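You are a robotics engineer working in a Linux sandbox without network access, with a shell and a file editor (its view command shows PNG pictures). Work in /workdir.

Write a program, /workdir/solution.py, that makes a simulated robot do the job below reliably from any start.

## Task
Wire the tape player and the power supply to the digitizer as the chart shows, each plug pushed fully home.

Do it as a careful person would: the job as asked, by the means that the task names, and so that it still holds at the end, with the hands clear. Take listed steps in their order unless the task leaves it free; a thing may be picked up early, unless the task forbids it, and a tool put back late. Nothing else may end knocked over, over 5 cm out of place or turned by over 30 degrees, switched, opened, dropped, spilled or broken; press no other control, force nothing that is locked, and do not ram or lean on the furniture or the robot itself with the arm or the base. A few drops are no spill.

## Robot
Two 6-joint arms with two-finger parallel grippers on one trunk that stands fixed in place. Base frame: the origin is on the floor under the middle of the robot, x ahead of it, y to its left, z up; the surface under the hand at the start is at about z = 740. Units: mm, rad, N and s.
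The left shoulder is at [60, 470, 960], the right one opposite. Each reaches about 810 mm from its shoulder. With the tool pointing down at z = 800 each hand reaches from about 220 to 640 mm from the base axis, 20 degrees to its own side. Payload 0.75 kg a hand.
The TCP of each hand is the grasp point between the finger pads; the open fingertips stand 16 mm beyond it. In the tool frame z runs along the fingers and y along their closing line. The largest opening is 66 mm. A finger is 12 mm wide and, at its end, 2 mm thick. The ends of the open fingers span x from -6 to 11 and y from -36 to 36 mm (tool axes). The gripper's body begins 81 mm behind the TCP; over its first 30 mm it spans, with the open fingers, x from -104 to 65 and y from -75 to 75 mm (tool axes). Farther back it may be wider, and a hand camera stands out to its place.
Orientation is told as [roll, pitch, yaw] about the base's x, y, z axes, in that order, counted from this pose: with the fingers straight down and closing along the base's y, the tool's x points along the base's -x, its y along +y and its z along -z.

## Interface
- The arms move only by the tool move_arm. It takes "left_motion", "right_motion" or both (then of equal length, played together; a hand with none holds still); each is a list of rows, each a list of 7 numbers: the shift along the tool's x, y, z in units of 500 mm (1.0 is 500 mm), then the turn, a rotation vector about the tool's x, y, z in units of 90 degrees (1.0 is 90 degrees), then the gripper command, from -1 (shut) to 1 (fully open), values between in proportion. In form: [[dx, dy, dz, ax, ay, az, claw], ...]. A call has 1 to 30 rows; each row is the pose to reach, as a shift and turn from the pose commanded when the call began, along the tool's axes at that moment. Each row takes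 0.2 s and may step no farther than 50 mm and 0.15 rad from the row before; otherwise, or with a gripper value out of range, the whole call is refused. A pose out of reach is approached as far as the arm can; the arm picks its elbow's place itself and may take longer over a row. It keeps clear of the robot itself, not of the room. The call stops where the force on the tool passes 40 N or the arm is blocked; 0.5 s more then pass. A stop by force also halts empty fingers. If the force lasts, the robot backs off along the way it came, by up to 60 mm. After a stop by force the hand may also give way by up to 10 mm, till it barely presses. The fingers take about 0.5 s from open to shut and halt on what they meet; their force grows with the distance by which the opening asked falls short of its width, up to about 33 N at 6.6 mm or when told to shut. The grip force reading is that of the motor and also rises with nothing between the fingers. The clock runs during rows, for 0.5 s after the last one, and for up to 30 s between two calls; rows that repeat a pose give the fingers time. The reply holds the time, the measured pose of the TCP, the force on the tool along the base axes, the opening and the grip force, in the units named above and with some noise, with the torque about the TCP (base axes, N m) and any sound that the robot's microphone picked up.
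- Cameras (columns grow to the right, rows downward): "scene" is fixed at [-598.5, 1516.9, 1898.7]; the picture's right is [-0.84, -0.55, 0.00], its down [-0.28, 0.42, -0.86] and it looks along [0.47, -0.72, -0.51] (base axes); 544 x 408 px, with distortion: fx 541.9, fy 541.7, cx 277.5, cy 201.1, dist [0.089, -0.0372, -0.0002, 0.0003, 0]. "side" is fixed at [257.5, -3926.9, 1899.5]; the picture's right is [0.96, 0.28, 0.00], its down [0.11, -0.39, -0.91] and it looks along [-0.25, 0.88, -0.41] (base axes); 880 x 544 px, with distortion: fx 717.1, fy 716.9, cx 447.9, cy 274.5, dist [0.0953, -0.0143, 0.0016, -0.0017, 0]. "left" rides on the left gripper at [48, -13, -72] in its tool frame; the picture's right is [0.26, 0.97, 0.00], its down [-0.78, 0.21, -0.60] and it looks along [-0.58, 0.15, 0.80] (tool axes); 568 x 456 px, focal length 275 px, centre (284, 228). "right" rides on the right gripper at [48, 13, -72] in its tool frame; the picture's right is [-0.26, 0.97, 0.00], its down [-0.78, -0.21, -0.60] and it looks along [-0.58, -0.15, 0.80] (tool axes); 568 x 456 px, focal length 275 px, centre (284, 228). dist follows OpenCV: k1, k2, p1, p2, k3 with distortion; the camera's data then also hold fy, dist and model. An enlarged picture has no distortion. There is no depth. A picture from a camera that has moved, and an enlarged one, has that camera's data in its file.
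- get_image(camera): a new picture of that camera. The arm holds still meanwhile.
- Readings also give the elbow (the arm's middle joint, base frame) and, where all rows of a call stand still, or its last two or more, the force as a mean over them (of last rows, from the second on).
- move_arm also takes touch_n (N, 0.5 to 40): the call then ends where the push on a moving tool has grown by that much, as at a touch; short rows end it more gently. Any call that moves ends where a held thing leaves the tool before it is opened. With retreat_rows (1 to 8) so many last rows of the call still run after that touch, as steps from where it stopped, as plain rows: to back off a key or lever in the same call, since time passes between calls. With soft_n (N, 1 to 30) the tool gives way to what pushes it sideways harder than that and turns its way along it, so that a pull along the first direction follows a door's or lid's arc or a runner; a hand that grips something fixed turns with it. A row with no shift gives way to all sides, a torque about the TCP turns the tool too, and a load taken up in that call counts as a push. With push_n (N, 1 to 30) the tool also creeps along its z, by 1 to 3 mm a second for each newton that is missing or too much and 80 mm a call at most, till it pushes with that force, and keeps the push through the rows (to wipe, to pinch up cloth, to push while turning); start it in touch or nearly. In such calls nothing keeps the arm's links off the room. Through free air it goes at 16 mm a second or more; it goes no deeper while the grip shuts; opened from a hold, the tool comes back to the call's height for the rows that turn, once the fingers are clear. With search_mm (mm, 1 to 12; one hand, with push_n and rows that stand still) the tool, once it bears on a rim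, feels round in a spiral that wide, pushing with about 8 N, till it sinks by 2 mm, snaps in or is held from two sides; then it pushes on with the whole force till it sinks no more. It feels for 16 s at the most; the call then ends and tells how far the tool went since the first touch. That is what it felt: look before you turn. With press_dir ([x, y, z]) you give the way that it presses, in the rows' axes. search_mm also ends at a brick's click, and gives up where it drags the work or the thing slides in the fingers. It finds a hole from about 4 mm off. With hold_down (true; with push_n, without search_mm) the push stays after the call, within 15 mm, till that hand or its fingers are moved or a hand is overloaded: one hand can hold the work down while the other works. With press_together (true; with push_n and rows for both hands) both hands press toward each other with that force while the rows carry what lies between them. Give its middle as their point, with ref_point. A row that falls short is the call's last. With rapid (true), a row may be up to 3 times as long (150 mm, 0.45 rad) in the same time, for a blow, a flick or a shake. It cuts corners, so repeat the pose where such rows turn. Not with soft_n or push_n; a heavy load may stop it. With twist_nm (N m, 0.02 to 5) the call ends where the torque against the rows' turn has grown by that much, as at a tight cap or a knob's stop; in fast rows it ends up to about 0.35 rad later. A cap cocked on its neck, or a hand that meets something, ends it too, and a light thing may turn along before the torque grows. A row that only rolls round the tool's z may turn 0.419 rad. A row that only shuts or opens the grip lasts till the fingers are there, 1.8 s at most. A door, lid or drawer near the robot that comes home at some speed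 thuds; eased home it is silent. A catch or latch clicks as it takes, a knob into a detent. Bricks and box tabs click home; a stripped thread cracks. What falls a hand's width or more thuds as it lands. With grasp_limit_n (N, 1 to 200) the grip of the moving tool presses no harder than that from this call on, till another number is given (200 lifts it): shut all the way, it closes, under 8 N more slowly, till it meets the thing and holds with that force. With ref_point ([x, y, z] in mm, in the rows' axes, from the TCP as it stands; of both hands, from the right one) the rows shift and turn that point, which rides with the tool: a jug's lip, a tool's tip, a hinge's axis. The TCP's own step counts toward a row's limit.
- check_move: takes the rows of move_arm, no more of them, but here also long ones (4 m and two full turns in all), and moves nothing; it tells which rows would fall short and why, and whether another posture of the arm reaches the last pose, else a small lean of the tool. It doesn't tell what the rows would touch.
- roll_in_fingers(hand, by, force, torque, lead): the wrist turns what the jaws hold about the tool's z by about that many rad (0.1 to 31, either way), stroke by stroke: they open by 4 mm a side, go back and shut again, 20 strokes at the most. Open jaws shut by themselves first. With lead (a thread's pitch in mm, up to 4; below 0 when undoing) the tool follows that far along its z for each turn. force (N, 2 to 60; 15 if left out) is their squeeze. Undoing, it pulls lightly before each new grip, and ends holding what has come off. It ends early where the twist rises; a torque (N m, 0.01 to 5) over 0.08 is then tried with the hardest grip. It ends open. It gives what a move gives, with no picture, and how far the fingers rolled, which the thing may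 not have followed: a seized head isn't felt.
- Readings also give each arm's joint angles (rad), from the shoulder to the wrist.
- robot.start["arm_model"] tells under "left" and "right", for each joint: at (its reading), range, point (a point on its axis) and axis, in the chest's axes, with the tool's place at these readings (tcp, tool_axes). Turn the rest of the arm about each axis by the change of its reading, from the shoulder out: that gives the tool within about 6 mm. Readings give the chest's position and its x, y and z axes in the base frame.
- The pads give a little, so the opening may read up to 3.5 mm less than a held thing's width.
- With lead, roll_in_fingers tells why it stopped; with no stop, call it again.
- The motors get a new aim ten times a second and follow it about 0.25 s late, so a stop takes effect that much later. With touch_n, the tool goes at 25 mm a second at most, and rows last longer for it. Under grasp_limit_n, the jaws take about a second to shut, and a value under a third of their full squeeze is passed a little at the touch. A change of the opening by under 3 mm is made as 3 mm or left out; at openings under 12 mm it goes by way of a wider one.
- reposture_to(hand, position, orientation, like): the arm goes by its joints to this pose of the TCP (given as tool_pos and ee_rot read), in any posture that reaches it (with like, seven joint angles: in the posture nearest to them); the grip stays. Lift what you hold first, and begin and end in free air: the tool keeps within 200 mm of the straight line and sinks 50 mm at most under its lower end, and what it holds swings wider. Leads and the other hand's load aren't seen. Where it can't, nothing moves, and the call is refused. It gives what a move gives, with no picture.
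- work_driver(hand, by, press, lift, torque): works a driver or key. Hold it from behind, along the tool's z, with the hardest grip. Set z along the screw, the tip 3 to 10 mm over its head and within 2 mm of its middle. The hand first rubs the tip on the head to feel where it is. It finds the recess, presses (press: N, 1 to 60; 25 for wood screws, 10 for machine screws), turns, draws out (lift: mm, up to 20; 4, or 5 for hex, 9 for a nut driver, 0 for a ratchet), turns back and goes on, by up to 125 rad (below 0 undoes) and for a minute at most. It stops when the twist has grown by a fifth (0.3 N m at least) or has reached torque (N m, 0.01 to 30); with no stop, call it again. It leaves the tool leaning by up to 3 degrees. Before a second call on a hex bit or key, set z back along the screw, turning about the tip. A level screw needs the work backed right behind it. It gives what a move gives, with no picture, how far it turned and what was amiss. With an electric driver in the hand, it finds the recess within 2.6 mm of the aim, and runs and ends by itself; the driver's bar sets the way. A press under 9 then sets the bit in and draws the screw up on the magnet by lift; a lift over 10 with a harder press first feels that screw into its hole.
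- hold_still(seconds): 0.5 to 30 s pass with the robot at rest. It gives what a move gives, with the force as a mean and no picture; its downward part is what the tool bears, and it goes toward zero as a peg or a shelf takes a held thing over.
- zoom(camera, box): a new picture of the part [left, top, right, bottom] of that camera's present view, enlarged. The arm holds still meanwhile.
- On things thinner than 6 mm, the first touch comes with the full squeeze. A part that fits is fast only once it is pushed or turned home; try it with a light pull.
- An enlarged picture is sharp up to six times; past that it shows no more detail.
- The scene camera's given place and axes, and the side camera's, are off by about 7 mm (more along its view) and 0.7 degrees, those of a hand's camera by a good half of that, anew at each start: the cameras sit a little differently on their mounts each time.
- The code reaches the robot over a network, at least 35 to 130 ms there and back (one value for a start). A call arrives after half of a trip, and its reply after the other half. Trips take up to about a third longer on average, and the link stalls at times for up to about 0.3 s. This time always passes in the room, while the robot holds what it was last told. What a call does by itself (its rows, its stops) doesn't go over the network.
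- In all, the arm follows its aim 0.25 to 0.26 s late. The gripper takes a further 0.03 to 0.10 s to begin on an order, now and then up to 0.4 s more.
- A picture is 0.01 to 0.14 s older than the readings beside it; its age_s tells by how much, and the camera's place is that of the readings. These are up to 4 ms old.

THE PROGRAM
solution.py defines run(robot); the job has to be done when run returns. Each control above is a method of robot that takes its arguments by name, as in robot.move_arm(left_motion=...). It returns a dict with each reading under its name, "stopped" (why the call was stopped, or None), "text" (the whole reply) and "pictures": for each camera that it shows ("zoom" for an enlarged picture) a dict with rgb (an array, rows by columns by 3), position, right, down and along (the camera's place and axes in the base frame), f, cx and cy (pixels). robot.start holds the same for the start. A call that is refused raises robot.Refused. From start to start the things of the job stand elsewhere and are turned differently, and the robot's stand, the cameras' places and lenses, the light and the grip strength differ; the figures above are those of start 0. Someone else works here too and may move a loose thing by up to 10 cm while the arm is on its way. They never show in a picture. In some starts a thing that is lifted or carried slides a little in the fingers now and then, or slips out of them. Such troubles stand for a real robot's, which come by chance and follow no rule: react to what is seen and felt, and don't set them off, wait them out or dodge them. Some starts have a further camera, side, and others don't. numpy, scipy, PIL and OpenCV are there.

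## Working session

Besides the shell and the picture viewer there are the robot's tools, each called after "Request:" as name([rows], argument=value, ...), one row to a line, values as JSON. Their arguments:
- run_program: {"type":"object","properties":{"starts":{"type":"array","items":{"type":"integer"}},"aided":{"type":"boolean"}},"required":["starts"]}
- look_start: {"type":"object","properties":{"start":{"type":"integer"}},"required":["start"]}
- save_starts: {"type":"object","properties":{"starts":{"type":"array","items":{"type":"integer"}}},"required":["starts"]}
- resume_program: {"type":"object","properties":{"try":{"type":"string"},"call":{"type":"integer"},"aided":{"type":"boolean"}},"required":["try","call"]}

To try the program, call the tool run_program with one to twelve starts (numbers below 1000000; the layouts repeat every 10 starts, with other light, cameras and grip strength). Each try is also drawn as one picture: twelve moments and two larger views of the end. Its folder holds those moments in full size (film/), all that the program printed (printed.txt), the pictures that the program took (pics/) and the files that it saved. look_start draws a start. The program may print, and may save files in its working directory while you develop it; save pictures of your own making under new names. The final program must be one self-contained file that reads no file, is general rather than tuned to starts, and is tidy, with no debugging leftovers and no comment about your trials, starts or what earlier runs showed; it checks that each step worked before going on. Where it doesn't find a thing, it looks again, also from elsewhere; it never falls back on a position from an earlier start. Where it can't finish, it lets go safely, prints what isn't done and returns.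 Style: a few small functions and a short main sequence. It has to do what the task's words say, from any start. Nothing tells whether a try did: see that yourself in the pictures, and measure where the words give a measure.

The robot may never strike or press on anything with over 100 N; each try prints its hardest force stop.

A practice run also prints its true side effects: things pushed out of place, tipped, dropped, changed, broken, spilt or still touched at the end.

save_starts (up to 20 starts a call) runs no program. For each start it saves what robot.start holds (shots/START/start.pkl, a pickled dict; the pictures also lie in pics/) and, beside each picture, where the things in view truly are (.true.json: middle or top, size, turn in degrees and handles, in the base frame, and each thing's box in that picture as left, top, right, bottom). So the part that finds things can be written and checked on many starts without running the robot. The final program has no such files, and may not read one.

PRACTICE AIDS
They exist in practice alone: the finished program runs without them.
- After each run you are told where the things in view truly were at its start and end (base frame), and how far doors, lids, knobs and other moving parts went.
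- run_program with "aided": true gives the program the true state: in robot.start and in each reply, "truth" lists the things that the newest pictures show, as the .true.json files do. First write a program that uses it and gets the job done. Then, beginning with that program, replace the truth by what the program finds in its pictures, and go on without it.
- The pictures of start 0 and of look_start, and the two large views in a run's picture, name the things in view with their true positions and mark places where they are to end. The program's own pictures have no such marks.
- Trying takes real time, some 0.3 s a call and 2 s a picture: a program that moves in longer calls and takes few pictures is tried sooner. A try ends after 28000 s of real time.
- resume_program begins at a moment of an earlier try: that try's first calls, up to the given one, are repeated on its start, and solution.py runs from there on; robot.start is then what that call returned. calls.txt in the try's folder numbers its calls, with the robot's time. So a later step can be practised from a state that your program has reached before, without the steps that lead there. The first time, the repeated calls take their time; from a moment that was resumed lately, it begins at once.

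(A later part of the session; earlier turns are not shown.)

```bash
cd /workdir; python3 dev/st2.py 046 | grep -A1 -E "^(202|208|204)"; python3 dev/st2.py 045 | grep -A1 -E "^(72|118|128)"; cat src/h_plan.py
```

```text
202: |92PULLb |127J bdR H +F14s0 |192J ydR -F8s2 j20 j24 j27 |245A ydR -F12s6 -F13s8 -F12s8 |355A ydR lay !the yellow plug did not go |379J ydR -F13s7 -F13s6 -F10s7 |511A ydR -F8s6 -F14s9 -F11s6 |606A ydR lay !the yellow plug did not go |633J ydR -F15s9 -F12s8 -F17s4 lay !stopped in row 9 (right han |796J rdR +F16s0 |862J wdR -F14s14 +F13s4 !the yellow lead can't be dr !the yellow lead can't be dr !the yellow lead can't be dr !the yellow lead can't be dr !the yellow lead can't be dr |985J y_L lay |1014J ydR -F12s9 -F13s8 -0.4=0.1(F12s13) !no arm can look there !no arm can look there !no arm can look there !no arm can look there !no arm can look there !no arm can look there !no arm can look there !no arm can look there !no arm can look there !no arm can look there !no arm can look there !no arm can look there !no arm can look there !no arm can look there !no arm can look there !no arm can look there !no arm can look there
     gaps db -0.3 dr -0.2 dw 0.19 dy 6.68>6.53>4.35>4.57>4.71>4.37>4.41>4.35 | ayer, white on the tape player, yellow on the tape player, black on the power supply, yellow on the digitizer.
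--
204: |118J bdR !lie |122J bdR H +F12s1 -3.1=-5.5(F16s0) lay !the black plug did not go i |198J bdR H -F21s3 j20 +F13s1 0.0=-0.1(F16s7) |325J ydL lay !the left arm can't reach |375J ydR -F9s7 |420A ydL H +F11s0 0.3=0.2(F16s-0) |477J wdR +F11s13 |556J rdR !lie |568PULLr |595J rdR +F13s1 |669J ytL -F11s0 j20 j24* |719J bsR +F15s1 |778J wtL !lie |785J wtL -F10s0 j20* 2.2=0.8(F16s0) |850J rtL -F13s0 j20* 0.6=0.6(F9s-0)
     gaps db -0.1>0.92 dr -0.1>-0.1 dw 0.23>0.26 dy 5.4>5.83>0.16>0.1 pb -0.0>-0.4 tr 0.24 tw 0.51>0.18 ty 0.5>0.49 | All plugs are home.
--
208: |111J bdR +F13s1 |165J ydR -F13s8 -F9s7 -F11s9 |275A ydR -F10s10 -F12s7 -F13s8 |372A ydR -F7s6 -F15s8 -F10s6 |459A ydR lay !the yellow plug did not go |484J ydR -F13s6 -F10s6 -F10s8 |663A ydR -F13s8 -F15s8 -F11s6 |794A ydR +F14s2 0.5=0.7(F12s7) |841J wdR +F13s2 -0.3=-0.5(F14s6) |923J rdR +F14s-0 |990J bsR +F12s0 |1046J r_L lay |1074J rtR lay !the red plug did not go int |1177J rtR lay !the red plug did not go int |1246J rtR +F16s0 |1299J w_L lay |1321J wtR -F20s-0 j20 j24 j27 |1384A wtR -F21s0 j20 j24 j27* 1.2=1.2(F16s0) |1430J ytR +F15s0
     gaps db -0.3 dr -0.6 dw 0.45 dy 4.74>4.4>5.2>5.22>4.66>4.62>4.94>4.66>4.86>4.88>0.57 pb -0.1 tr 0.16>0.39 tw 5.08>5.01>0.8>0.76 ty 0.3 | cut short


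# ---------------------------------------------------------------- choosing the grips

PITCHES = np.array([24, 33, 42, 16, 50]) * DEG
PICK_ROLLS = np.array([0, 10, -10, 20, -20]) * DEG
PICK_SKEWS = np.array([0, 20, -20, 35, -35]) * DEG
PINCH_SKEWS = np.array([0, 25, -25, 45, -45]) * DEG
JACK_ROLLS = np.array([0] + [sign * roll for roll in (10, 20, 30, 38, 44, 49, 54) for sign in (1, -1)]) * DEG
PICK_OPENING, RELEASE_OPENING = 24., 20.
FINGERTIP, HOVER = np.array([0, 0, 16.]), 8.
PULL, HAND_OVER = 10., 12.
SHORTEST_CABLE, LONGEST_TRAIL = 300., 220.

Way = collections.namedtuple("Way", "cost q opening held roll")


def rolled(frame, roll):
    return frame @ pose(turn=(roll, 0, 0))


def hold(pitch, roll=0., spare=1.):
    """A plug's frame in the tool's, when gripped with the fingertips that much over the table."""
    z = 16 * np.cos(pitch) + 8.3 * np.sin(pitch) + (8.5 * np.sin(abs(roll)) + spare - PLUG_RADIUS) / np.cos(roll)
    return inv(hand(GRIPPED + (3.2 / np.cos(pitch) - z * np.tan(pitch), 0, z), 0, pitch))


def cheapest(options):
    """The option whose first item is least, or None if that is infinite."""
    best = min(options, key=lambda option: option[0], default=(np.inf,))
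    return best if best[0] < np.inf else None


def swing(arm, a, b):
    """The cost of the hand's turn about the vertical between two postures; a long turn would loop a lead."""
    turn = 0 if a is None or b is None else abs((b - a)[[0, 5]] @ arm.axes[[0, 5], 2])
    return turn if turn < 210 * DEG else np.inf


def best_way(cell, arm, options, goal=None, gap=2.):
    """The best of these options, each a cost of its own, the plug's frame, its roll, its hold and the opening."""
    ways = []
    for cost, frame, roll, held, opening in options:
        if all(way.cost > cost for way in ways):
            q = arm.solve(rolled(frame, roll) @ inv(held))
            ways.append(Way(cost + cell.strain(arm, q, opening, gap) + swing(arm, q, goal), q, opening, held, roll))
    return cheapest(ways)


def way_to_grip(cell, arm, place, pitch, spare, rolls, skews, goal=None):
    """The best way to grip what lies along the x axis of a frame, at its origin. A skew grip turns it."""
    return best_way(cell, arm, [(6 * (abs(roll) + abs(skew)), place @ pose(turn=UP * skew) @ pose(-GRIPPED), roll,
                                 hold(pitch, roll, spare), PICK_OPENING + 22 * abs(np.tan(skew)))
                                for skew in skews for roll in rolls], goal)


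def way_to_pick(cell, arm, plug, pitch, goal, skews=PICK_SKEWS):
    """The best way to grip a lying plug and go on to a goal posture; the fingertips stay over the cables beside it."""
    spare, rolls = (4., [0]) if plug.crowded else (1., PICK_ROLLS)
    return way_to_grip(cell, arm, plug.frame @ pose(GRIPPED), pitch, spare, rolls, skews, goal)


def way_to_insert(cell, arm, box, colour, held, gap=2.):
    """The best way to bring a held plug home in a jack. The camera can't judge one that it sees from right behind."""
    blind = held[2, 0] > np.sin(47 * DEG)
    options = [(2 * abs(roll) + 15 * blind, box.jack(colour), roll, held, RELEASE_OPENING) for roll in JACK_ROLLS]
    return best_way(cell, arm, options, gap=gap)


def ways_to_insert(cell, box, colour):
    ways = {(arm, pitch): way_to_insert(cell, arm, box, colour, hold(pitch)) for arm in cell.arms for pitch in PITCHES}
    return {grip: way for grip, way in ways.items() if way}


def way_to_steady(cell, arm, q, box, colour):
    """The other arm's postures over a box and just short of pressing on it, while this one is in posture q."""
    helper, busy, options = cell.other(arm), limbs(arm, q, RELEASE_OPENING), []
    for x, y in itertools.product((25, 55), np.linspace(-1, 1, 5) * (box.width / 2 - 18)):
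        spot = carry(box.frame, np.array([x, y, box.height + HOVER]))
        for turn, pitch, spin in np.array(list(itertools.product((0, -30, 30), (20, 35, 50, 65), (0, -60, 60)))) * DEG:
            down = helper.solve(hand(spot, heading(spot - helper.shoulder) + turn, pitch) @ pose(-FINGERTIP, UP * spin))
            options.append((cell.strain(helper, down, 0, 0) + abs(y - box.jacks[colour]) / 40 + abs(turn) + abs(spin) / 2, down))
    for cost, down in sorted(options, key=lambda option: option[0]):
        if cost > 9:
            return None
        over = cell.above(helper, down, box.height + 80)
        way = np.vstack([np.linspace(down, over, 3), np.linspace(over, rest_posture(helper), 8)])
        fingers, body, _ = limbs(helper, down, 0)
        if (min(cell.player.distance(fingers).min(), cell.gaps(body).min()) > HOVER + 6
                and all(apart(busy, limbs(helper, between, 0)) > 40 for between in way)
                and all(cell.room(helper, between, 0) > 20 for between in way[2:])):
            return over, down


def grips_in_jack(cell, box, colour):
    """For each arm that can do so, the best way to grip a plug that is in a jack."""
    filled, box.filled = box.filled, box.filled - {colour}
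    ways = sorted(ways_to_insert(cell, box, colour).items(), key=lambda item: -item[1].cost - item[0][1])
    box.filled = filled
    return {arm: way for (arm, _), way in ways}


def colours_due(cell):
    """The ways into the jacks whose turn it is, by colour; a plug that would be in another's way waits."""
    jacks = [(box, colour) for box, colour in cell.open_jacks() if box is cell.digitizer] or cell.open_jacks()
    ways = {colour: ways_to_insert(cell, box, colour) for box, colour in jacks}

    def rooms(box, colour):
        others = [ways[other] for other in box.jacks if other != colour and ways.get(other)]
        return np.array([max(cell.room(arm, way.q, way.opening) for (arm, _), way in other.items()) for other in others])

    def hinders(box, colour):
        before = rooms(box, colour)
        box.filled.add(colour)
        after = rooms(box, colour)
        box.filled.remove(colour)
        return (after < np.minimum(before - .5, 6)).any()
    return {colour: ways[colour] for box, colour in jacks if not hinders(box, colour)} or ways


def span(cell, colour):
    """From the jack that a lead goes to next to its other one."""
    box = cell.next_box(colour)
    other = next(other for other in cell.boxes if colour in other.jacks and other is not box)
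    return (other.jack(colour) - box.jack(colour))[:3, 3]


def is_far_end(cell, plug):
    """Whether the lead would cross itself with this plug in the jack that it goes to next."""
    lead = [end.middle() for end in cell.loose(plug.colour)]
    if len(lead) < len(cell.open_boxes(plug.colour)):
        lead += [frame[:3, 3] for frame in cell.cables[plug.colour]]
    return (plug.middle() - np.mean(lead, axis=0)) @ span(cell, plug.colour) > 0


def jobs(cell, plug, ways, skews=PICK_SKEWS):
    """Each way to grip a plug: cost, arm, pitch, and the posture at the jack if it can go there by one of these ways."""
    for arm, pitch in itertools.product(cell.arms, PITCHES):
        options, way = [(HAND_OVER, None)], ways.get((arm, pitch))
        options += [(way.cost - cheapest(ways.values()).cost, way.q)] if way else []
        for cost, goal in options:
            pick = way_to_pick(cell, arm, plug, pitch, goal, skews)
            if not pick:
                break
            yield cost + .6 * pick.cost + 3 * abs(pitch - PITCHES[0]) + 2 * plug.crowded, arm, pitch, goal


def effort(cell, colour, place, yaw, ways):
    """What it would cost to take a plug that lay like this to its jack."""
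    plug = Plug(colour, level(place, yaw) @ pose(-MIDDLE))
    return min((cost for cost, *_ in jobs(cell, plug, ways, [0])), default=np.inf)


def awkwardness(cell, colour, points):
    """How badly these places suit a loose plug: it should lie free, well on the table and near its jack."""
    front = carry(cell.next_box(colour).jack(colour), np.array([-150, 0, 0]))
    out = np.min([box.distance(points) for box in cell.boxes], axis=0)
    return (3 * nearness(points, cell.places, 30) @ cell.clutter - 3 * nearness(points, front, 250)[:, 0]
            + 5 * (1 - ramp(cell.gaps(points + 40 * UP), 30, 100)) + 20 * ramp(out, 170, 220))


def on_leash(cell, colour, points, start, spare):
    """Which points a part of a lead, with that much cable beyond it, can go to with no pull on a seated plug."""
    free = np.ones(len(points), bool)
    for box in (box for box in cell.boxes if colour in box.filled):
        spans = np.linalg.norm(np.vstack([points, start]) - carry(box.jack(colour), np.array([-60, 0, -30])), axis=1)
        free = spans[:-1] < max(spans[-1] - 10, SHORTEST_CABLE - 60 - spare)
    return free


def open_points(cell):
    points = cell.places * (1, 1, 0) + (cell.table + PLUG_RADIUS) * UP
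    return points[(cell.gaps(points + 40 * UP) > 50) & (np.min([box.distance(points) for box in cell.boxes], axis=0) < 230)]


def ways_to_lay(cell, arm, colour, held, takers):
    """Place, heading and posture of ways to lay the held plug down for one of these arms, the best first."""
    now, points = arm.tool() @ held, open_points(cell)
    points = points[on_leash(cell, colour, points, now[:3, 3], 0)]
    reaches = cdist(points, [taker.shoulder for taker in takers or cell.arms]).min(axis=1)
    costs = awkwardness(cell, colour, points) + np.linalg.norm(points - now[:3, 3], axis=1) / 400
    costs += 8 * ramp(reaches, 580, 740)
    for place, turn in itertools.product(points[np.argsort(costs)[:240:3]], (0, 45, -45, 90, -90, 135, -135)):
        yaw = heading(now[:3, 0]) + turn * DEG
        q = arm.solve(level(place + 2 * UP, yaw) @ pose(-MIDDLE) @ inv(held))
        if cell.strain(arm, q, PICK_OPENING) < 2 and swing(arm, q, arm.joints()) < np.pi:
            yield place, yaw, q


def way_to_lay(cell, arm, colour, held):
    """The place and posture to lay the held plug down so that it is easy to take to its jack."""
    ways, options = ways_to_insert(cell, cell.next_box(colour), colour), []
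    for place, yaw, q in itertools.islice(ways_to_lay(cell, arm, colour, held, {taker for taker, _ in ways}), 120):
        options.append((min(effort(cell, colour, place, yaw, ways), 99) + len(options) / 30, place, q))
        if cheapest(options)[0] < 4 + len(options) / 10:
            break
    if not options:
        raise Trouble(f"there is no place for the {colour} plug")
    return cheapest(options)[1:]


def shifts_to_pull(cell, end, start):
    """Cost and shift of the best pulls from a point of a lead that draw its end into the open."""
    trail, goals = np.linalg.norm(start - end.middle()), open_points(cell)
    spans = np.linalg.norm(goals - end.middle(), axis=1)
    goals = goals[on_leash(cell, end.colour, goals, start, trail) & (spans > trail + 50) & (spans < trail + 170)]
    ways = unit(goals - end.middle())
    costs = awkwardness(cell, end.colour, goals - trail * ways) + np.linalg.norm(goals - start, axis=1) / 100
    costs += 3 * np.maximum(ways @ end.frame[:3, 0] + .3, 0)
    return [(costs[k], goals[k] - start) for k in np.argsort(costs)[:30:3]]


def ways_to_pull(cell, end, frames):
    """Cost, arm, grip, shift and frame of pulls on those of these parts of a lead that lie nearest to its end."""
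    hanging = [carry(box.jack(colour), np.array([-65, 0, 0])) for box, colour in cell.filled_jacks()]
    for frame in sorted(frames, key=lambda frame: np.linalg.norm(frame[:3, 3] - end.middle())):
        start = frame[:3, 3]
        if np.linalg.norm(start - end.middle()) > LONGEST_TRAIL:
            return
        extra = np.linalg.norm(start - end.middle()) / 40 + 4 * nearness(start, cell.tried_pulls, 15).sum()
        extra += 6 * nearness(start, hanging, 45).sum()
        for arm in cell.arms:
            grips = [way_to_grip(cell, arm, frame @ pose(turn=UP * turn), pitch, -.5, [0], PINCH_SKEWS)
                     for turn in (0, np.pi) for pitch in np.array([10, 25, 40]) * DEG]
            grip = cheapest(filter(None, grips))
            for cost, shift in shifts_to_pull(cell, end, start) if grip else ():
                way = [arm.solve(pose(shift * part + 15 * UP) @ arm.tool_at(grip.q), grip.q) for part in (.3, .6, 1)]
                if all(cell.strain(arm, q, PICK_OPENING) < 6 for q in way):
                    yield cost + extra + grip.cost / 2, arm, grip, shift, frame
                    breakTraceback (most recent call last):
  File "/workdir/dev/st2.py", line 13, in <module>
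    elif k=="FINISHED": out+=f" {num(r)[2]:.1f}={num(r)[0]:.1f}(F{num(r)[3]:.0f}s{num(r)[1]:.0f})"
                                 ~~~~~~^^^
IndexError: list index out of range
```

```bash
cd /workdir; cat src/z_main.py; cat src/g_survey.py
```

```text
# ---------------------------------------------------------------- the job

MOST_STEPS, MOST_TROUBLES = 140, 25


def seek_end(cell, colour):
    """Look everywhere for a missing plug; if it stays hidden, draw it out by its cable."""
    cell.sought.append(colour)
    for box in cell.open_boxes(colour):
        if gap_at(cell, box, colour) is not None:
            box.filled.add(colour)
            return cell.doubts.append((box, colour))
    wonder_about_all(cell)
    survey(cell)
    known = [plug.middle() for plug in cell.loose(colour)]
    known += [box.jack(colour)[:3, 3] for box in cell.boxes if colour in box.filled]
    points = np.array([frame[:3, 3] for frame in cell.cables[colour]]).reshape(-1, 3)
    if len(known) < 2 and len(points):
        start = known[0] if known else points.mean(axis=0)
        spans = np.linalg.norm(points - start, axis=1)
        likely = (nearness(points, points, 30).sum(axis=1) > 2.2) & (spans < SHORTEST_CABLE + 120)
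        last = points[np.argmax(spans * likely - 150 * nearness(points, cell.tried_pulls, 60).sum(axis=1))]
        pull_clear(cell, Plug(colour, level(last, heading(last - start)) @ pose((64, 0, 0))))


def steps_for(cell, colour, ways):
    """Cost, function and arguments of what can be done for a lead.

    It had better wait if it would bury a plug, and the short lead had better start before the long ones bury it.
    """
    front = carry(cell.next_box(colour).jack(colour), np.array([-90, 0, 0]))
    others = [plug.middle() for plug in cell.plugs if plug.colour != colour]
    buried = nearness(others, np.linspace(front, front + span(cell, colour), 8), 80).max(axis=1).sum()
    missing = len(cell.loose(colour)) < len(cell.open_boxes(colour))
    first = cell.next_box(colour) is cell.digitizer
    delay, haste = np.linalg.norm(span(cell, colour)) / 35 + buried * (2 if first else 12), 16 * (first and colour == "black")
    for plug in cell.loose(colour):
        own, rank = list(jobs(cell, plug, ways)), delay + 6 * missing + (14 if is_far_end(cell, plug) else -haste)
        grips, pulls = (nearness(plug.middle(), tried, 15).sum() for tried in (cell.tried_grips, cell.tried_pulls))
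        for cost, *job in own:
            yield rank + cost + 5 * grips + 12 * plug.covered, wire, (plug, *job)
        yield rank + PULL + 4 * pulls + 8 * bool(own) * (not plug.covered), pull_clear, (plug,)
    if missing:
        yield delay - haste + 22 + 6 * cell.sought.count(colour), seek_end, (colour,)


def next_step(cell):
    """Do the easiest thing that gets a loose plug nearer to home."""
    survey(cell)
    cost, step, arguments = cheapest(step for due in colours_due(cell).items() for step in steps_for(cell, *due))
    note("STEP", step.__name__, cost)
    step(cell, *arguments)


def recover(cell, trouble):
    """Open the hands, and find a box that has gone astray."""
    for arm in cell.arms:
        if arm.opening < OPENING:
            with contextlib.suppress(Trouble):
                let_go(arm)
    if isinstance(trouble, Lost):
        with contextlib.suppress(Trouble):
            locate(cell, trouble.box)


def advance(cell):
    """Take the next step. After the last one, and after a plug was heard to pop out, all seats are in doubt."""
    if cell.doubts and not stands_out(cell, *cell.doubts[0]):
        del cell.doubts[0]
        return
    try:
        if cell.doubts:
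            push_again(cell, *cell.doubts[0])
        else:
            next_step(cell)
    finally:
        if not cell.open_jacks() or any("pop" in arm.heard for arm in cell.arms):
            cell.doubts += [jack for jack in cell.filled_jacks() if jack not in cell.doubts]
        for arm in cell.arms:
            arm.heard = ""


def wire_all(cell):
    """Work till every plug is seen to be home."""
    troubles = 0
    for _ in range(MOST_STEPS):
        if not cell.open_jacks() and not cell.doubts:
            return
        if max(box.shoved for box in cell.boxes) > MOST_SHOVE:
            raise Trouble("a box slides away before its plug goes home")
        try:
            advance(cell)
        except Trouble as trouble:
            note("TROUBLE", trouble)
            troubles += 1
            recover(cell, trouble)
            if troubles >= MOST_TROUBLES:
                break
    raise Trouble("too many steps went wrong")


def run(robot):
    cell = Cell(robot)
    try:
        for arm in cell.arms:
            cell.park(arm)
        spot_boxes(cell)
        calibrate_arms(cell)
        cell.supply.frame = cell.digitizer.frame @ pose((0, -240, 0))
        locate(cell, cell.supply)
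        wonder_about_all(cell)
        wire_all(cell)
        print("All plugs are home.")
    except Trouble as trouble:
        undone = ", ".join(f"{colour} on the {box.name}" for box, colour in cell.open_jacks() + cell.doubts)
        print(f"Not done: {trouble}. Empty or not seen to be home: {undone}.")
    for arm in cell.arms:
        with contextlib.suppress(Trouble):
            cell.park(arm)


# ---------------------------------------------------------------- finding the plugs

def nearness(points, others, width):
    """From 1 down to 0 as points and others lie farther apart on the table."""
    offsets = np.reshape(points, (-1, 1, 3)) - np.reshape(others, (1, -1, 3))
    return np.exp(-(offsets[..., :2] ** 2).sum(axis=2) / width ** 2)


def wonder_about(cell, places, width):
    """Mark the table round these places as worth a look."""
    outside = cell.gaps(cell.places + 40 * UP) > 10
    cell.interest = np.maximum(cell.interest, nearness(cell.places, places, width).max(axis=1) * outside)


def wonder_about_all(cell):
    ends = [carry(box.frame, np.array([-130, y, 0])) for box, y in ((cell.player, 200), (cell.supply, 0))]
    wonder_about(cell, np.linspace(*ends, 20), 160)


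def forget(cell, plugs):
    for plug in plugs:
        cell.plugs.remove(plug)
        wonder_about(cell, plug.middle(), 90)


def observe(cell, view):
    """Bring what is known of the loose plugs and the cables up to date with a view."""
    plan = Plan(view, cell.table, cell.boxes)
    cell.interest[plan.sees(cell.places, 22)] *= .1
    seen = plan.sees(cell.places, 8)
    cell.clutter[seen] = plan.at(plan.clutter > .7, cell.places[:, None] + patch(*[range(-9, 10, 3)] * 2))[seen]
    for colour in plan.colours:
        known, wanted = cell.loose(colour), len(cell.open_boxes(colour))
        found = plan.plugs(colour, known)[:wanted]
        if found: note("saw", colour, [(p.middle()[:2].round(), round(heading(p.frame[:3, 0]) / DEG), "crowded" * int(p.crowded) + "covered" * int(p.covered)) for p in found])
        cell.plugs = [plug for plug in cell.plugs if plug not in known
                      or all(np.linalg.norm(plug.middle() - new.middle()) > 30 for new in found)]
        forget(cell, [plug for plug in cell.loose(colour) if plan.sees(plug.middle()[None], 28)[0]])
        forget(cell, cell.loose(colour)[::-1][wanted - len(found):])
        cell.plugs += found
        unseen = [frame for frame in cell.cables[colour] if not plan.sees(frame[None, :3, 3], 12)[0]]
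        cell.cables[colour] = unseen + plan.cables(colour, found)


def look_over(cell, point):
    yaw = heading(cell.digitizer.frame[:3, 0]) + cell.rng.uniform(-20, 20) * DEG
    with contextlib.suppress(OutOfReach):
        arm = cell.face(point, 270, yaw, -8 * DEG)
        for part in LOWER_HALVES:
            observe(cell, arm.look(part))


def survey(cell):
    """Look at the table where it is most worth it, till every loose plug is known or all has been seen."""
    while len(cell.plugs) < len(cell.open_jacks()):
        worth = nearness(cell.places[::3], cell.places, 80) @ cell.interest ** 2
        if worth.max() < 2:
            return
        point = cell.places[::3][worth.argmax()]
        cell.interest *= 1 - .3 * nearness(cell.places, point, 120)[:, 0]
        look_over(cell, point)


def look_closely(cell, arm, frame):
    """Look at the place of a grip just before taking it."""
    point = carry(frame, MIDDLE)
    observe(cell, cell.face(point, 205, heading(frame[:3, 0]), 8 * DEG, [arm]).look_at(point, 2))


def depth_in(jack, point, camera):
    """How deep a point on a jack's axis is. If it seems to lie off the axis, the camera has misjudged its range."""
    point, eye = carry(inv(jack), np.array([point, camera[:3, 3]]))
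    sight = unit(point - eye)
    return point[0] - sight[0] * (point[1:] @ sight[1:]) / (sight[1:] @ sight[1:] + .06)


def gap_at(cell, box, colour, arms=None):
    """How far the plug in a jack stands out from home, as seen from above; None if there is none."""
    for turn in (0, 30, -30):
        point = box.jack(colour)[:3, 3]
        view = cell.face(point, 200, heading(box.frame[:3, 0]) + turn * DEG, 12 * DEG, arms).look_at(point, 2)
        clear = view.clear
        jack = box.fit_jack(view.hide(box.plug_bodies()), colour, box.jack(colour), spread((3, 3, 1), (.3, .3, 1.5)))
        if jack.quality < .7:
            note("gap: box unclear", jack.count, jack.quality, fit=jack)
            locate(cell, box)
            continue
        box.place_by_jack(colour, jack.pose())
        guesses = [jack.pose(), jack.pose() @ pose((-5, 0, 0), (0, -4 * DEG, 0))]
        fits = [Plug(colour, None, pin_shows=False).fit_in(view, guess, spread((2, .4, .4), (1, 2, 2)), clear) for guess in guesses]
        fit = max(fits, key=lambda fit: fit.quality)
        note("gap", box.name, colour, jack.count, jack.quality, fit.count, fit.quality, twist(inv(jack.pose()) @ fit.pose()) / spread(1, 1), fit=fit)
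        if fit.quality > .5:
            note("GAP", box.name, colour, -depth_in(jack.pose(), fit.pose()[:3, 3], view.camera()))
            return -depth_in(jack.pose(), fit.pose()[:3, 3], view.camera())
    return None
```

View /workdir/runs/046_start202/film.png

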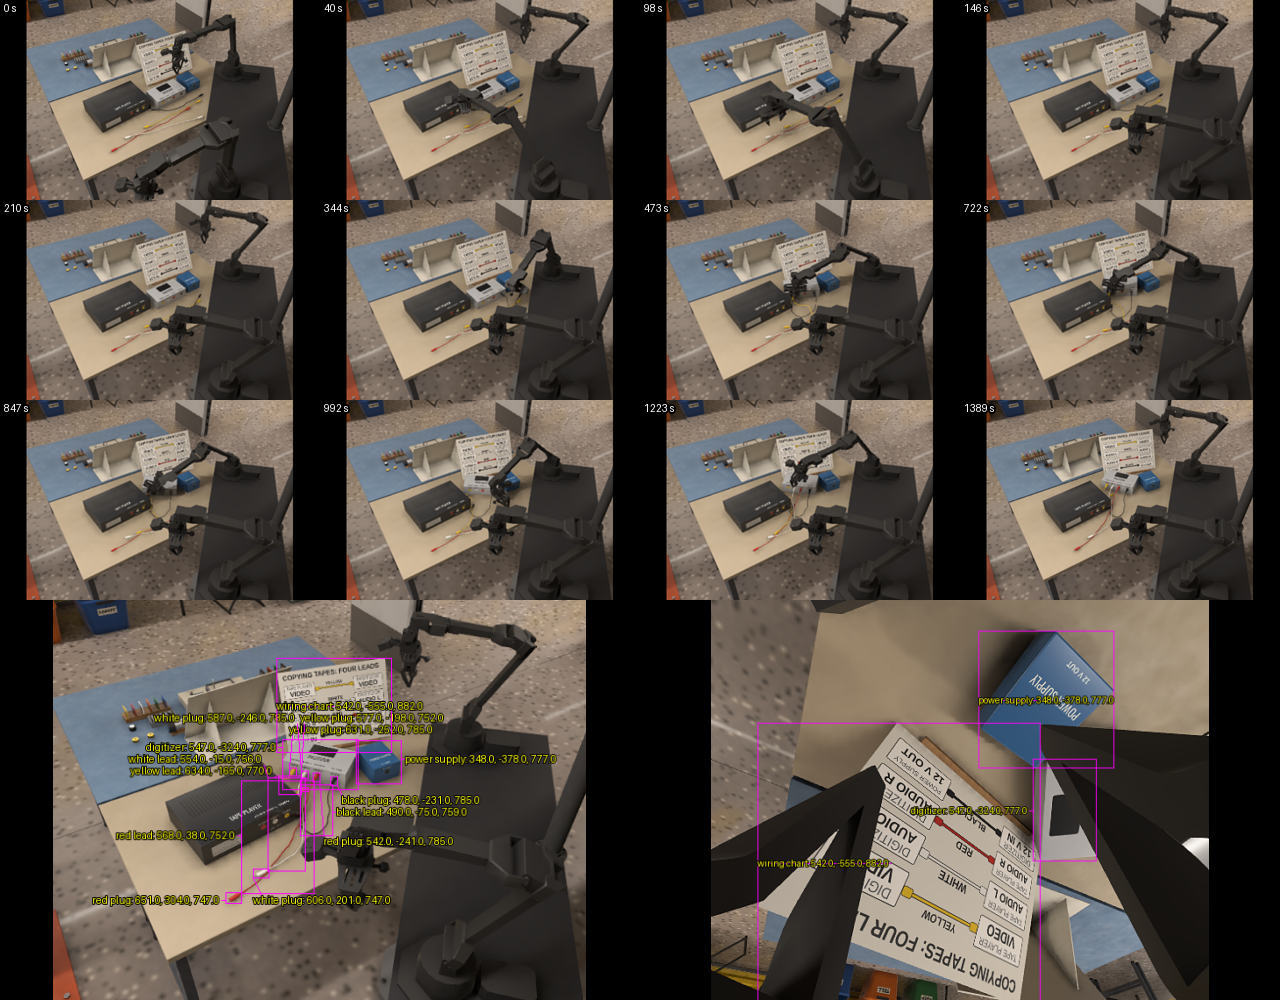

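```bash
cd /workdir; cat dev/off.py; cat dev/hook.py; cat src/f_cell.py
```

```text
"offline helpers: load the program and logged views"
import glob,pickle,sys,types,os,time
sys.path.insert(0,'/workdir/dev')
exec('\n'.join(open(f).read() for f in sorted(glob.glob('/workdir/src/*.py'))))
from mont import mont
def note(*a,**k):
    if VERB: print(*a)
VERB=False
def pic(o):
    p=dict(list(o['pictures'].values())[0])
    if p['rgb'].ndim<3: p['rgb']=np.ascontiguousarray(cv2.imdecode(p['rgb'],1)[...,::-1])
    return p
np.set_printoptions(precision=2,suppress=True,linewidth=200)
def load(D):
    D=D if '/' in D else glob.glob(f'/workdir/runs/{D}_*')[0]
    log=pickle.load(open(D+'/log.pkl','rb')); rob=types.SimpleNamespace(start=log[0][2])
    arms=[Arm(rob,s) for s in ('left','right')]; V=[]
    for i,(n,k,o,*rest) in enumerate(log[1:]):
        if 'left_tool_pos' in o:
            for a in arms: a.reply=o
        if n in('get_image','zoom') and k['camera'] in ('left','right'):
            a=arms[k['camera']=='right']; v=View(a,pic(o)); v.i=i+1; v.truth=o.get('truth'); v.zoom=n=='zoom'; v.tag=rest; V.append(v)
    return log,arms,V
def draw(v,fits=(),mask=True,s=2):
    im=cv2.resize(v.rgb,None,fx=s,fy=s,interpolation=cv2.INTER_CUBIC)
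    if mask: cv2.drawContours(im,cv2.findContours(cv2.resize(v.clear,None,fx=s,fy=s),cv2.RETR_LIST,cv2.CHAIN_APPROX_NONE)[0],-1,(0,255,255),1)
    for f in fits:
        if not f.count: continue
        for p,g in zip(v.pixels(carry(f.relative,f.points)),f.good): cv2.circle(im,tuple(np.round((p+.5)*s*4-2).astype(int)),6,(0,255,0) if g else (255,0,255),-1,cv2.LINE_AA,2)
    return im
import json,re
def restore(log,arms,i=-1):
    st=log[i][3]; boxes=make_boxes()
    for a,(o,m,_) in zip(arms,st['arms']): a.offset,a.mount,a.stand=o,m,st.get('stand',np.eye(4))
    for b,f in zip(boxes,st['boxes']): b.frame=f
    return st['table'],boxes
def all_truth(log):
    T=[]
    for e in log:
        for t in e[2].get('truth') or []:
            if not any(u['name']==t['name'] and np.linalg.norm(np.subtract(u['centre'],t['centre']))<3 for u in T): T.append(t)
    return T

def at(D,i,log=None):
    "cell as it was at call i, and the view of that call"
    log=log or pickle.load(open(D+'/log.pkl','rb')); cell=Cell(types.SimpleNamespace(start=log[0][2])); st=log[i][3]
    for a,(o,m,aim) in zip(cell.arms,st['arms']): a.offset,a.mount,a.stand,a.aim=o,m,st['stand'],aim; a.reply=[e[2] for e in log[:i+1] if 'left_tool_pos' in e[2]][-1]
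    for b,f,fl in zip(cell.boxes,st['boxes'],st['filled']): b.frame,b.filled=f,set(fl)
    cell.table=st['table']
    for c,f,cr in st['plugs']: cell.plugs.append(Plug(c,f)); cell.plugs[-1].crowded,cell.plugs[-1].covered=cr if isinstance(cr,tuple) else (False,False)
    return cell,(View(cell.arms[log[i][1]['camera']=='right'],pic(log[i][2])) if log[i][0] in('zoom','get_image') else None)


# ======== development hooks
import pickle as _pickle, traceback as _tb, zlib as _zlib, time as _time
np.set_printoptions(precision=1, suppress=True, linewidth=220, legacy="1.25")
_LOG, _FITS, _NOTES, _CELLS, _OVER = [], [], [], [], []


def note(*a, fit=None, quiet=False):
    def f(x):
        if isinstance(x, (float, np.floating)): return round(float(x), 2)
        if isinstance(x, (list, tuple)): return type(x)(f(y) for y in x)
        return x
    if fit is not None and fit.count: _FITS.append((len(_LOG) - 1, fit.relative, fit.points, fit.good))
    if not quiet: _NOTES.append(" ".join([f"[{len(_LOG) - 1}]"] + [(x if isinstance(x, str) else " ".join(str(f(x)).replace("array", "").split())) for x in a]))


class _Late(BaseException):
    pass


class _Spy:
    def __init__(self, robot):
        self._r, self.start, self.Refused = robot, robot.start, robot.Refused
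        _LOG.append(("start", {}, robot.start))

    def __getattr__(self, name):
        def call(**k):
            if _OVER: raise _Late()
            o = getattr(self._r, name)(**k)
            c = _CELLS[-1] if _CELLS else None
            kept = dict(o, pictures={n: dict(p, rgb=cv2.imencode(".jpg", p["rgb"][..., ::-1], [cv2.IMWRITE_JPEG_QUALITY, 97, cv2.IMWRITE_JPEG_SAMPLING_FACTOR, cv2.IMWRITE_JPEG_SAMPLING_FACTOR_444])[1]) for n, p in (o.get("pictures") or {}).items()})
            _LOG.append((name, k, kept, c and dict(arms=[(a.offset.copy(), a.mount.copy(), a.aim.copy()) for a in c.arms], sag=[a.sag.copy() for a in c.arms], table=c.table, stand=c.arms[0].stand.copy(), boxes=[None if b.frame is None else b.frame.copy() for b in c.boxes], filled=[set(b.filled) for b in c.boxes], plugs=[(p.colour, p.frame, (p.crowded, p.covered)) for p in c.plugs])))
            if o.get("stopped"): note("!!", name, o.get("stopped"))
            if o.get("heard"): note("heard", o.get("heard"))
            if o.get("clock", 0) > globals().get("_LIMIT", 1600): _OVER.append(1)
            return o
        return call


_cell_init = Cell.__init__
def _init(self, robot):
    _cell_init(self, robot); _CELLS.append(self)
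Cell.__init__ = _init
_run = run


def run(robot):
    try:
        _run(_Spy(robot))
    except _Late:
        print("cut short")
    except Exception:
        _NOTES.append(_tb.format_exc()); raise
    finally:
        _pickle.dump(_LOG, open("log.pkl", "wb")); _pickle.dump(_FITS, open("fits.pkl", "wb"))
        open("notes.txt", "w").write("\n".join(_NOTES) + f"\ncpu {_time.process_time():.0f} s, {sum(e[0] in ('zoom', 'get_image') for e in _LOG)} pictures\n")


# ---------------------------------------------------------------- the work place

# Points of the gripper in the tool frame: its rail, the two housings and the wrist; then a finger.
GRIPPER = np.vstack([block((-18, 20), (-75, 75), (-93, -70), 20), block((-104, -55), (-24, 24), (-133, -102), 20),
                     block((38, 65), (-26, 26), (-90, -66), 20), block((-33, 33), (-33, 33), (-200, -93), 40)])
FINGER_RIBS = np.array([[(-2, 2, 16), (8.3, 2, 16), (3, 2, 16)], [(-18, 9, -30), (15, 9, -30), (0, 25, -30)],
                        [(-23, 16, -45), (21, 16, -45), (0, 32, -45)], [(-23, 26, -70), (21, 26, -70), (0, 32, -70)]])
FINGER_POINTS = np.vstack([np.linspace(a, b, n).reshape(-1, 3) for a, b, n in zip(FINGER_RIBS, FINGER_RIBS[1:], (12, 4, 4))])
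LOWER_VIEW = unit(np.array([0., -.4, 1.]))
LOWER_HALVES = [(0, 0, 310, 248), (258, 0, 568, 248)]
TUCKED = (-.35, 1.9, 0, 1.3)
TRAVEL_HEIGHT, LINK_RADIUS = 140., 45.


def limbs(arm, q, opening):
    """Points on an arm's fingers, on its gripper and along the middle of its links."""
    T, joints, _ = arm.chain(q)
    fingers = np.vstack([(FINGER_POINTS + (0, opening / 2, 0)) * (1, side, 1) for side in (-1, 1)])
    links = np.vstack([np.linspace(joints[1], joints[2], 6)[2:], np.linspace(joints[2], joints[4], 7)[1:]])
    return carry(T, fingers), carry(T, GRIPPER), links


def apart(these, those):
    """The least gap between the limbs of two arms."""
    radii = (0, 0, LINK_RADIUS)
    return min(cdist(a, b).min() - r - s for a, r in zip(these, radii) for b, s in zip(those, radii))


def rest_posture(arm):
    return arm.solve(hand((270, 470 * np.sign(arm.shoulder[1]), 1080), 0))


class Cell:
    """The robot and what it knows of the things before it."""

    def __init__(self, robot):
        self.robot, self.table = robot, TABLE
        self.arms = [Arm(robot, "left"), Arm(robot, "right")]
        self.boxes = self.player, self.digitizer, self.supply = make_boxes()
        self.plugs, self.cables, self.doubts = [], collections.defaultdict(list), []
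        self.tried_grips, self.tried_pulls, self.tried_seats, self.sought = [], [], [], []
        self.rng = np.random.default_rng(0)
        self.places = block((200, 900), (-660, 660), (TABLE, TABLE), 20)
        self.interest, self.clutter = np.zeros(len(self.places)), np.zeros(len(self.places))

    def loose(self, colour):
        return [plug for plug in self.plugs if plug.colour == colour]

    def open_boxes(self, colour):
        return [box for box in self.boxes if colour in box.jacks and colour not in box.filled]

    def next_box(self, colour):
        """Where a lead goes next: to the digitizer first, for the finished leads will hang over those ends."""
        return min(self.open_boxes(colour), key=lambda box: box is not self.digitizer)

    def open_jacks(self):
        return [(box, colour) for box in self.boxes for colour in box.jacks if colour not in box.filled]

    def filled_jacks(self):
        return [(box, colour) for box in self.boxes for colour in box.jacks if colour in box.filled]

    def gaps(self, points):
        """How far these points are from the boxes, the chart behind them and the robot's plank."""
        gaps = [np.hypot(*np.maximum(points[:, [0, 2]] - (PLANK_FRONT, PLANK_TOP), 0).T)]
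        gaps += [box.distance(points) for box in self.boxes if box.frame is not None]
        if self.digitizer.frame is not None:
            x, y, z = carry(inv(self.digitizer.frame), points).T
            gaps.append(np.max([165 + .25 * z - x, z - 300, y - 220], axis=0))
        return np.min(gaps, axis=0)

    def room(self, arm, q, opening=OPENING):
        """The least gap between the arm and anything that it must not touch."""
        fingers, body, links = limbs(arm, q, opening)
        return min(self.gaps(np.vstack([fingers, body])).min(), self.gaps(links).min() - LINK_RADIUS,
                   body[:, 2].min() - self.table - 4, links[:, 2].min() - self.table - LINK_RADIUS)

    def strain(self, arm, q, opening=OPENING, gap=2.):
        """How awkward a posture is: 0 when it is easy, infinite when it is out of the question."""
        if q is None:
            return np.inf
        inside = min(np.minimum(a - arm.limits[:, 0], arm.limits[:, 1] - a).min() for a in (q, q - arm.offset))
        margins = np.array([q[2] - .5, q[4] - .35, inside - .02, self.room(arm, q, opening) - gap])
        return np.inf if margins.min() < 0 else 2 * (np.maximum(1 - margins / (.6, .5, .15, 12), 0) ** 2).sum()

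    def above(self, arm, q, height):
        """The posture with the tool raised to this height over the table, drawn in if need be."""
        T = arm.tool_at(q)
        rise, inward = max(0, self.table + height - T[2, 3]), unit((arm.shoulder - T[:3, 3]) * (1, 1, 0))
        for share in (0, .2, .4, .8):
            up = arm.solve(pose(rise * (UP + share * inward)) @ T, q)
            if up is not None and up[2] > min(q[2], .7) - .05:
                return up
        return q

    def travel(self, arm, q):
        """Go to these joint angles over the things on the table, drawing the arm in if need be."""
        a, b = (self.above(arm, end, TRAVEL_HEIGHT) for end in (arm.joints(), q))
        rooms = [self.room(arm, between) for between in np.linspace(a, b, 10)]
        way = [a, b, q]
        if min(rooms) < min(15, rooms[0] - 2, rooms[-1] - 2):
            way[1:1] = [np.r_[end[0], TUCKED, end[5]] if arm.opening else self.above(arm, end, 210) for end in (a, b)]
        arm.follow(way, stride=40 if arm.opening else 30)
        if arm.astray or np.abs(arm.joints() - q).max() > .06:
            note("RESYNC", (arm.joints() - q) * 1000)
            arm.reposture(q)
        if np.abs(arm.joints() - q).max() > .12:
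            raise Trouble(f"the {arm.side} arm did not get through")

    def park(self, arm):
        rest, arm.opening = rest_posture(arm), OPENING
        if np.abs(arm.joints() - rest).max() > .1:
            self.travel(arm, rest)
            arm.reposture(rest)

    def other(self, arm):
        return self.arms[arm is self.arms[0]]

    def use(self, arm):
        self.park(self.other(arm))
        return arm

    def face(self, point, distance, yaw, pitch, arms=None):
        """Bring a hand's camera to look at a point, as nearly in this way as is easy; gives the arm."""
        options = []
        for arm, turn, lean in itertools.product(arms or self.arms, (0, -25, 25, -55, 55, -90, 90), (0, 15, 30)):
            T = aimed(arm, point, distance, yaw + turn * DEG, pitch + lean * DEG)
            q = arm.solve(raised(T, max(0, self.table + 115 - T[2, 3])))
            cost = self.strain(arm, q, gap=15) + abs(turn) / 30 + lean / 15
            if cost < np.inf:
                options.append((cost + np.linalg.norm(arm.tool()[:3, 3] - point) / 600, arm, q))
        if not options:
            raise OutOfReach("no arm can look there")
        _, arm, q = min(options, key=lambda option: option[0])
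        arm.opening = OPENING
        self.travel(self.use(arm), q)
        return arm


def aimed(arm, point, distance, yaw, pitch, roll=0.):
    """The tool pose from which the camera has a point in the part of its view below the fingers."""
    T = hand((0, 0, 0), yaw, pitch, roll)
    return pose(point - carry(T @ arm.mount, distance * LOWER_VIEW)) @ T


# ---------------------------------------------------------------- finding the boxes

def spot_boxes(cell):
    """First, rough frames of the tape player and the digitizer."""
    wanted = [cell.player, cell.digitizer]
    for side, pitch, yaw in itertools.product((1, -1), (28, 12), (-20, -50, 10, 40)):
        arm = cell.use(cell.arms[side < 0])
        cell.travel(arm, arm.solve(hand((290, 70 * side, 1030), yaw * DEG, pitch * DEG)))
        for part in LOWER_HALVES + [(142, 60, 426, 288)]:
            for box, fit in spot_by_jacks(arm.look(part), wanted, cell.table).items():
                box.frame = upright(fit.pose(), cell.table)
        if all(box.frame is not None for box in wanted):
            return
    raise Trouble("the tape player and the digitizer were not both found")


def calibration_poses(cell, arm, count):
    """Poses that look at the jacks in such different postures that they tell most about the arm."""
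    rng, options = cell.rng, []
    for box in [cell.player, cell.digitizer] * 150:
        middle = box.jack("white")[:3, 3]
        yaw = heading(box.frame[:3, 0]) + rng.uniform(-70, 70) * DEG
        T = aimed(arm, middle, rng.uniform(200, 330), yaw, rng.uniform(0, 55) * DEG, rng.uniform(-35, 35) * DEG)
        faces = -unit(carry(inv(box.jack("white")), (T @ arm.mount)[:3, 3]))[0] > .55
        q = arm.solve(T) if faces and T[2, 3] > cell.table + 140 else None
        if cell.strain(arm, q, gap=35) < 2.5:
            to_jack = inv(box.jack("white")) @ T
            J = np.hstack([adjoint(to_jack) @ arm.chain(q)[2], adjoint(to_jack @ arm.mount), np.eye(6)[:, [0, 1, 5]]])
            options.append((q, J / spread(.6, .2)[:, None]))
    info, chosen = np.diag(np.r_[ARM_PLAY, 20, 20, .1] ** -2), []
    while options and len(chosen) < count:
        q, J = options.pop(np.argmax([np.linalg.slogdet(info + J.T @ J)[1] for _, J in options]))
        info += J.T @ J
        chosen.append(q)
    return sorted(chosen, key=lambda q: q[5])


def calibrate_arms(cell):
    """Learn each arm's joint offsets and camera mount from its views of the two larger boxes."""
    wanted, views = [cell.player, cell.digitizer], []
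    for arm in cell.arms:
        cell.use(arm)
        for q in calibration_poses(cell, arm, 8):
            cell.travel(arm, q)
            views += [arm.look(), arm.look((142, 0, 426, 228))]
    sightings = [item for view in views for item in spot_by_jacks(view, wanted, cell.table).items()]
    cell.table, misses = calibrate(cell.arms, sightings, cell.table)
    fits = [(box, Fit(view, box.outline, box.frame, spread(3, 1), 4)) for view in views for box in wanted]
    sightings = [(box, fit) for box, fit in fits if fit.count > 50 and fit.quality > .6]
    cell.table, misses = calibrate(cell.arms, sightings, cell.table)
    note("calibration", len(sightings), np.median(misses), misses.max(), cell.table)


def locate(cell, box):
    """Find a box at or near its last frame, from one side after another."""
    last = box.frame
    for aside, turn in ((0, 0), (-90, 20), (90, -20), (-180, -15), (180, 15)):
        box.frame = last @ pose((0, aside, 0))
        point, yaw = carry(box.frame, np.array([0, 0, JACK_HEIGHT])), heading(last[:3, 0]) + turn * DEG
        if box.find_in(cell.face(point, 280, yaw, 25 * DEG).look_at(point, 1.3)):
            return
    box.frame = last
    raise Trouble(f"the {box.name} was not found")
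```

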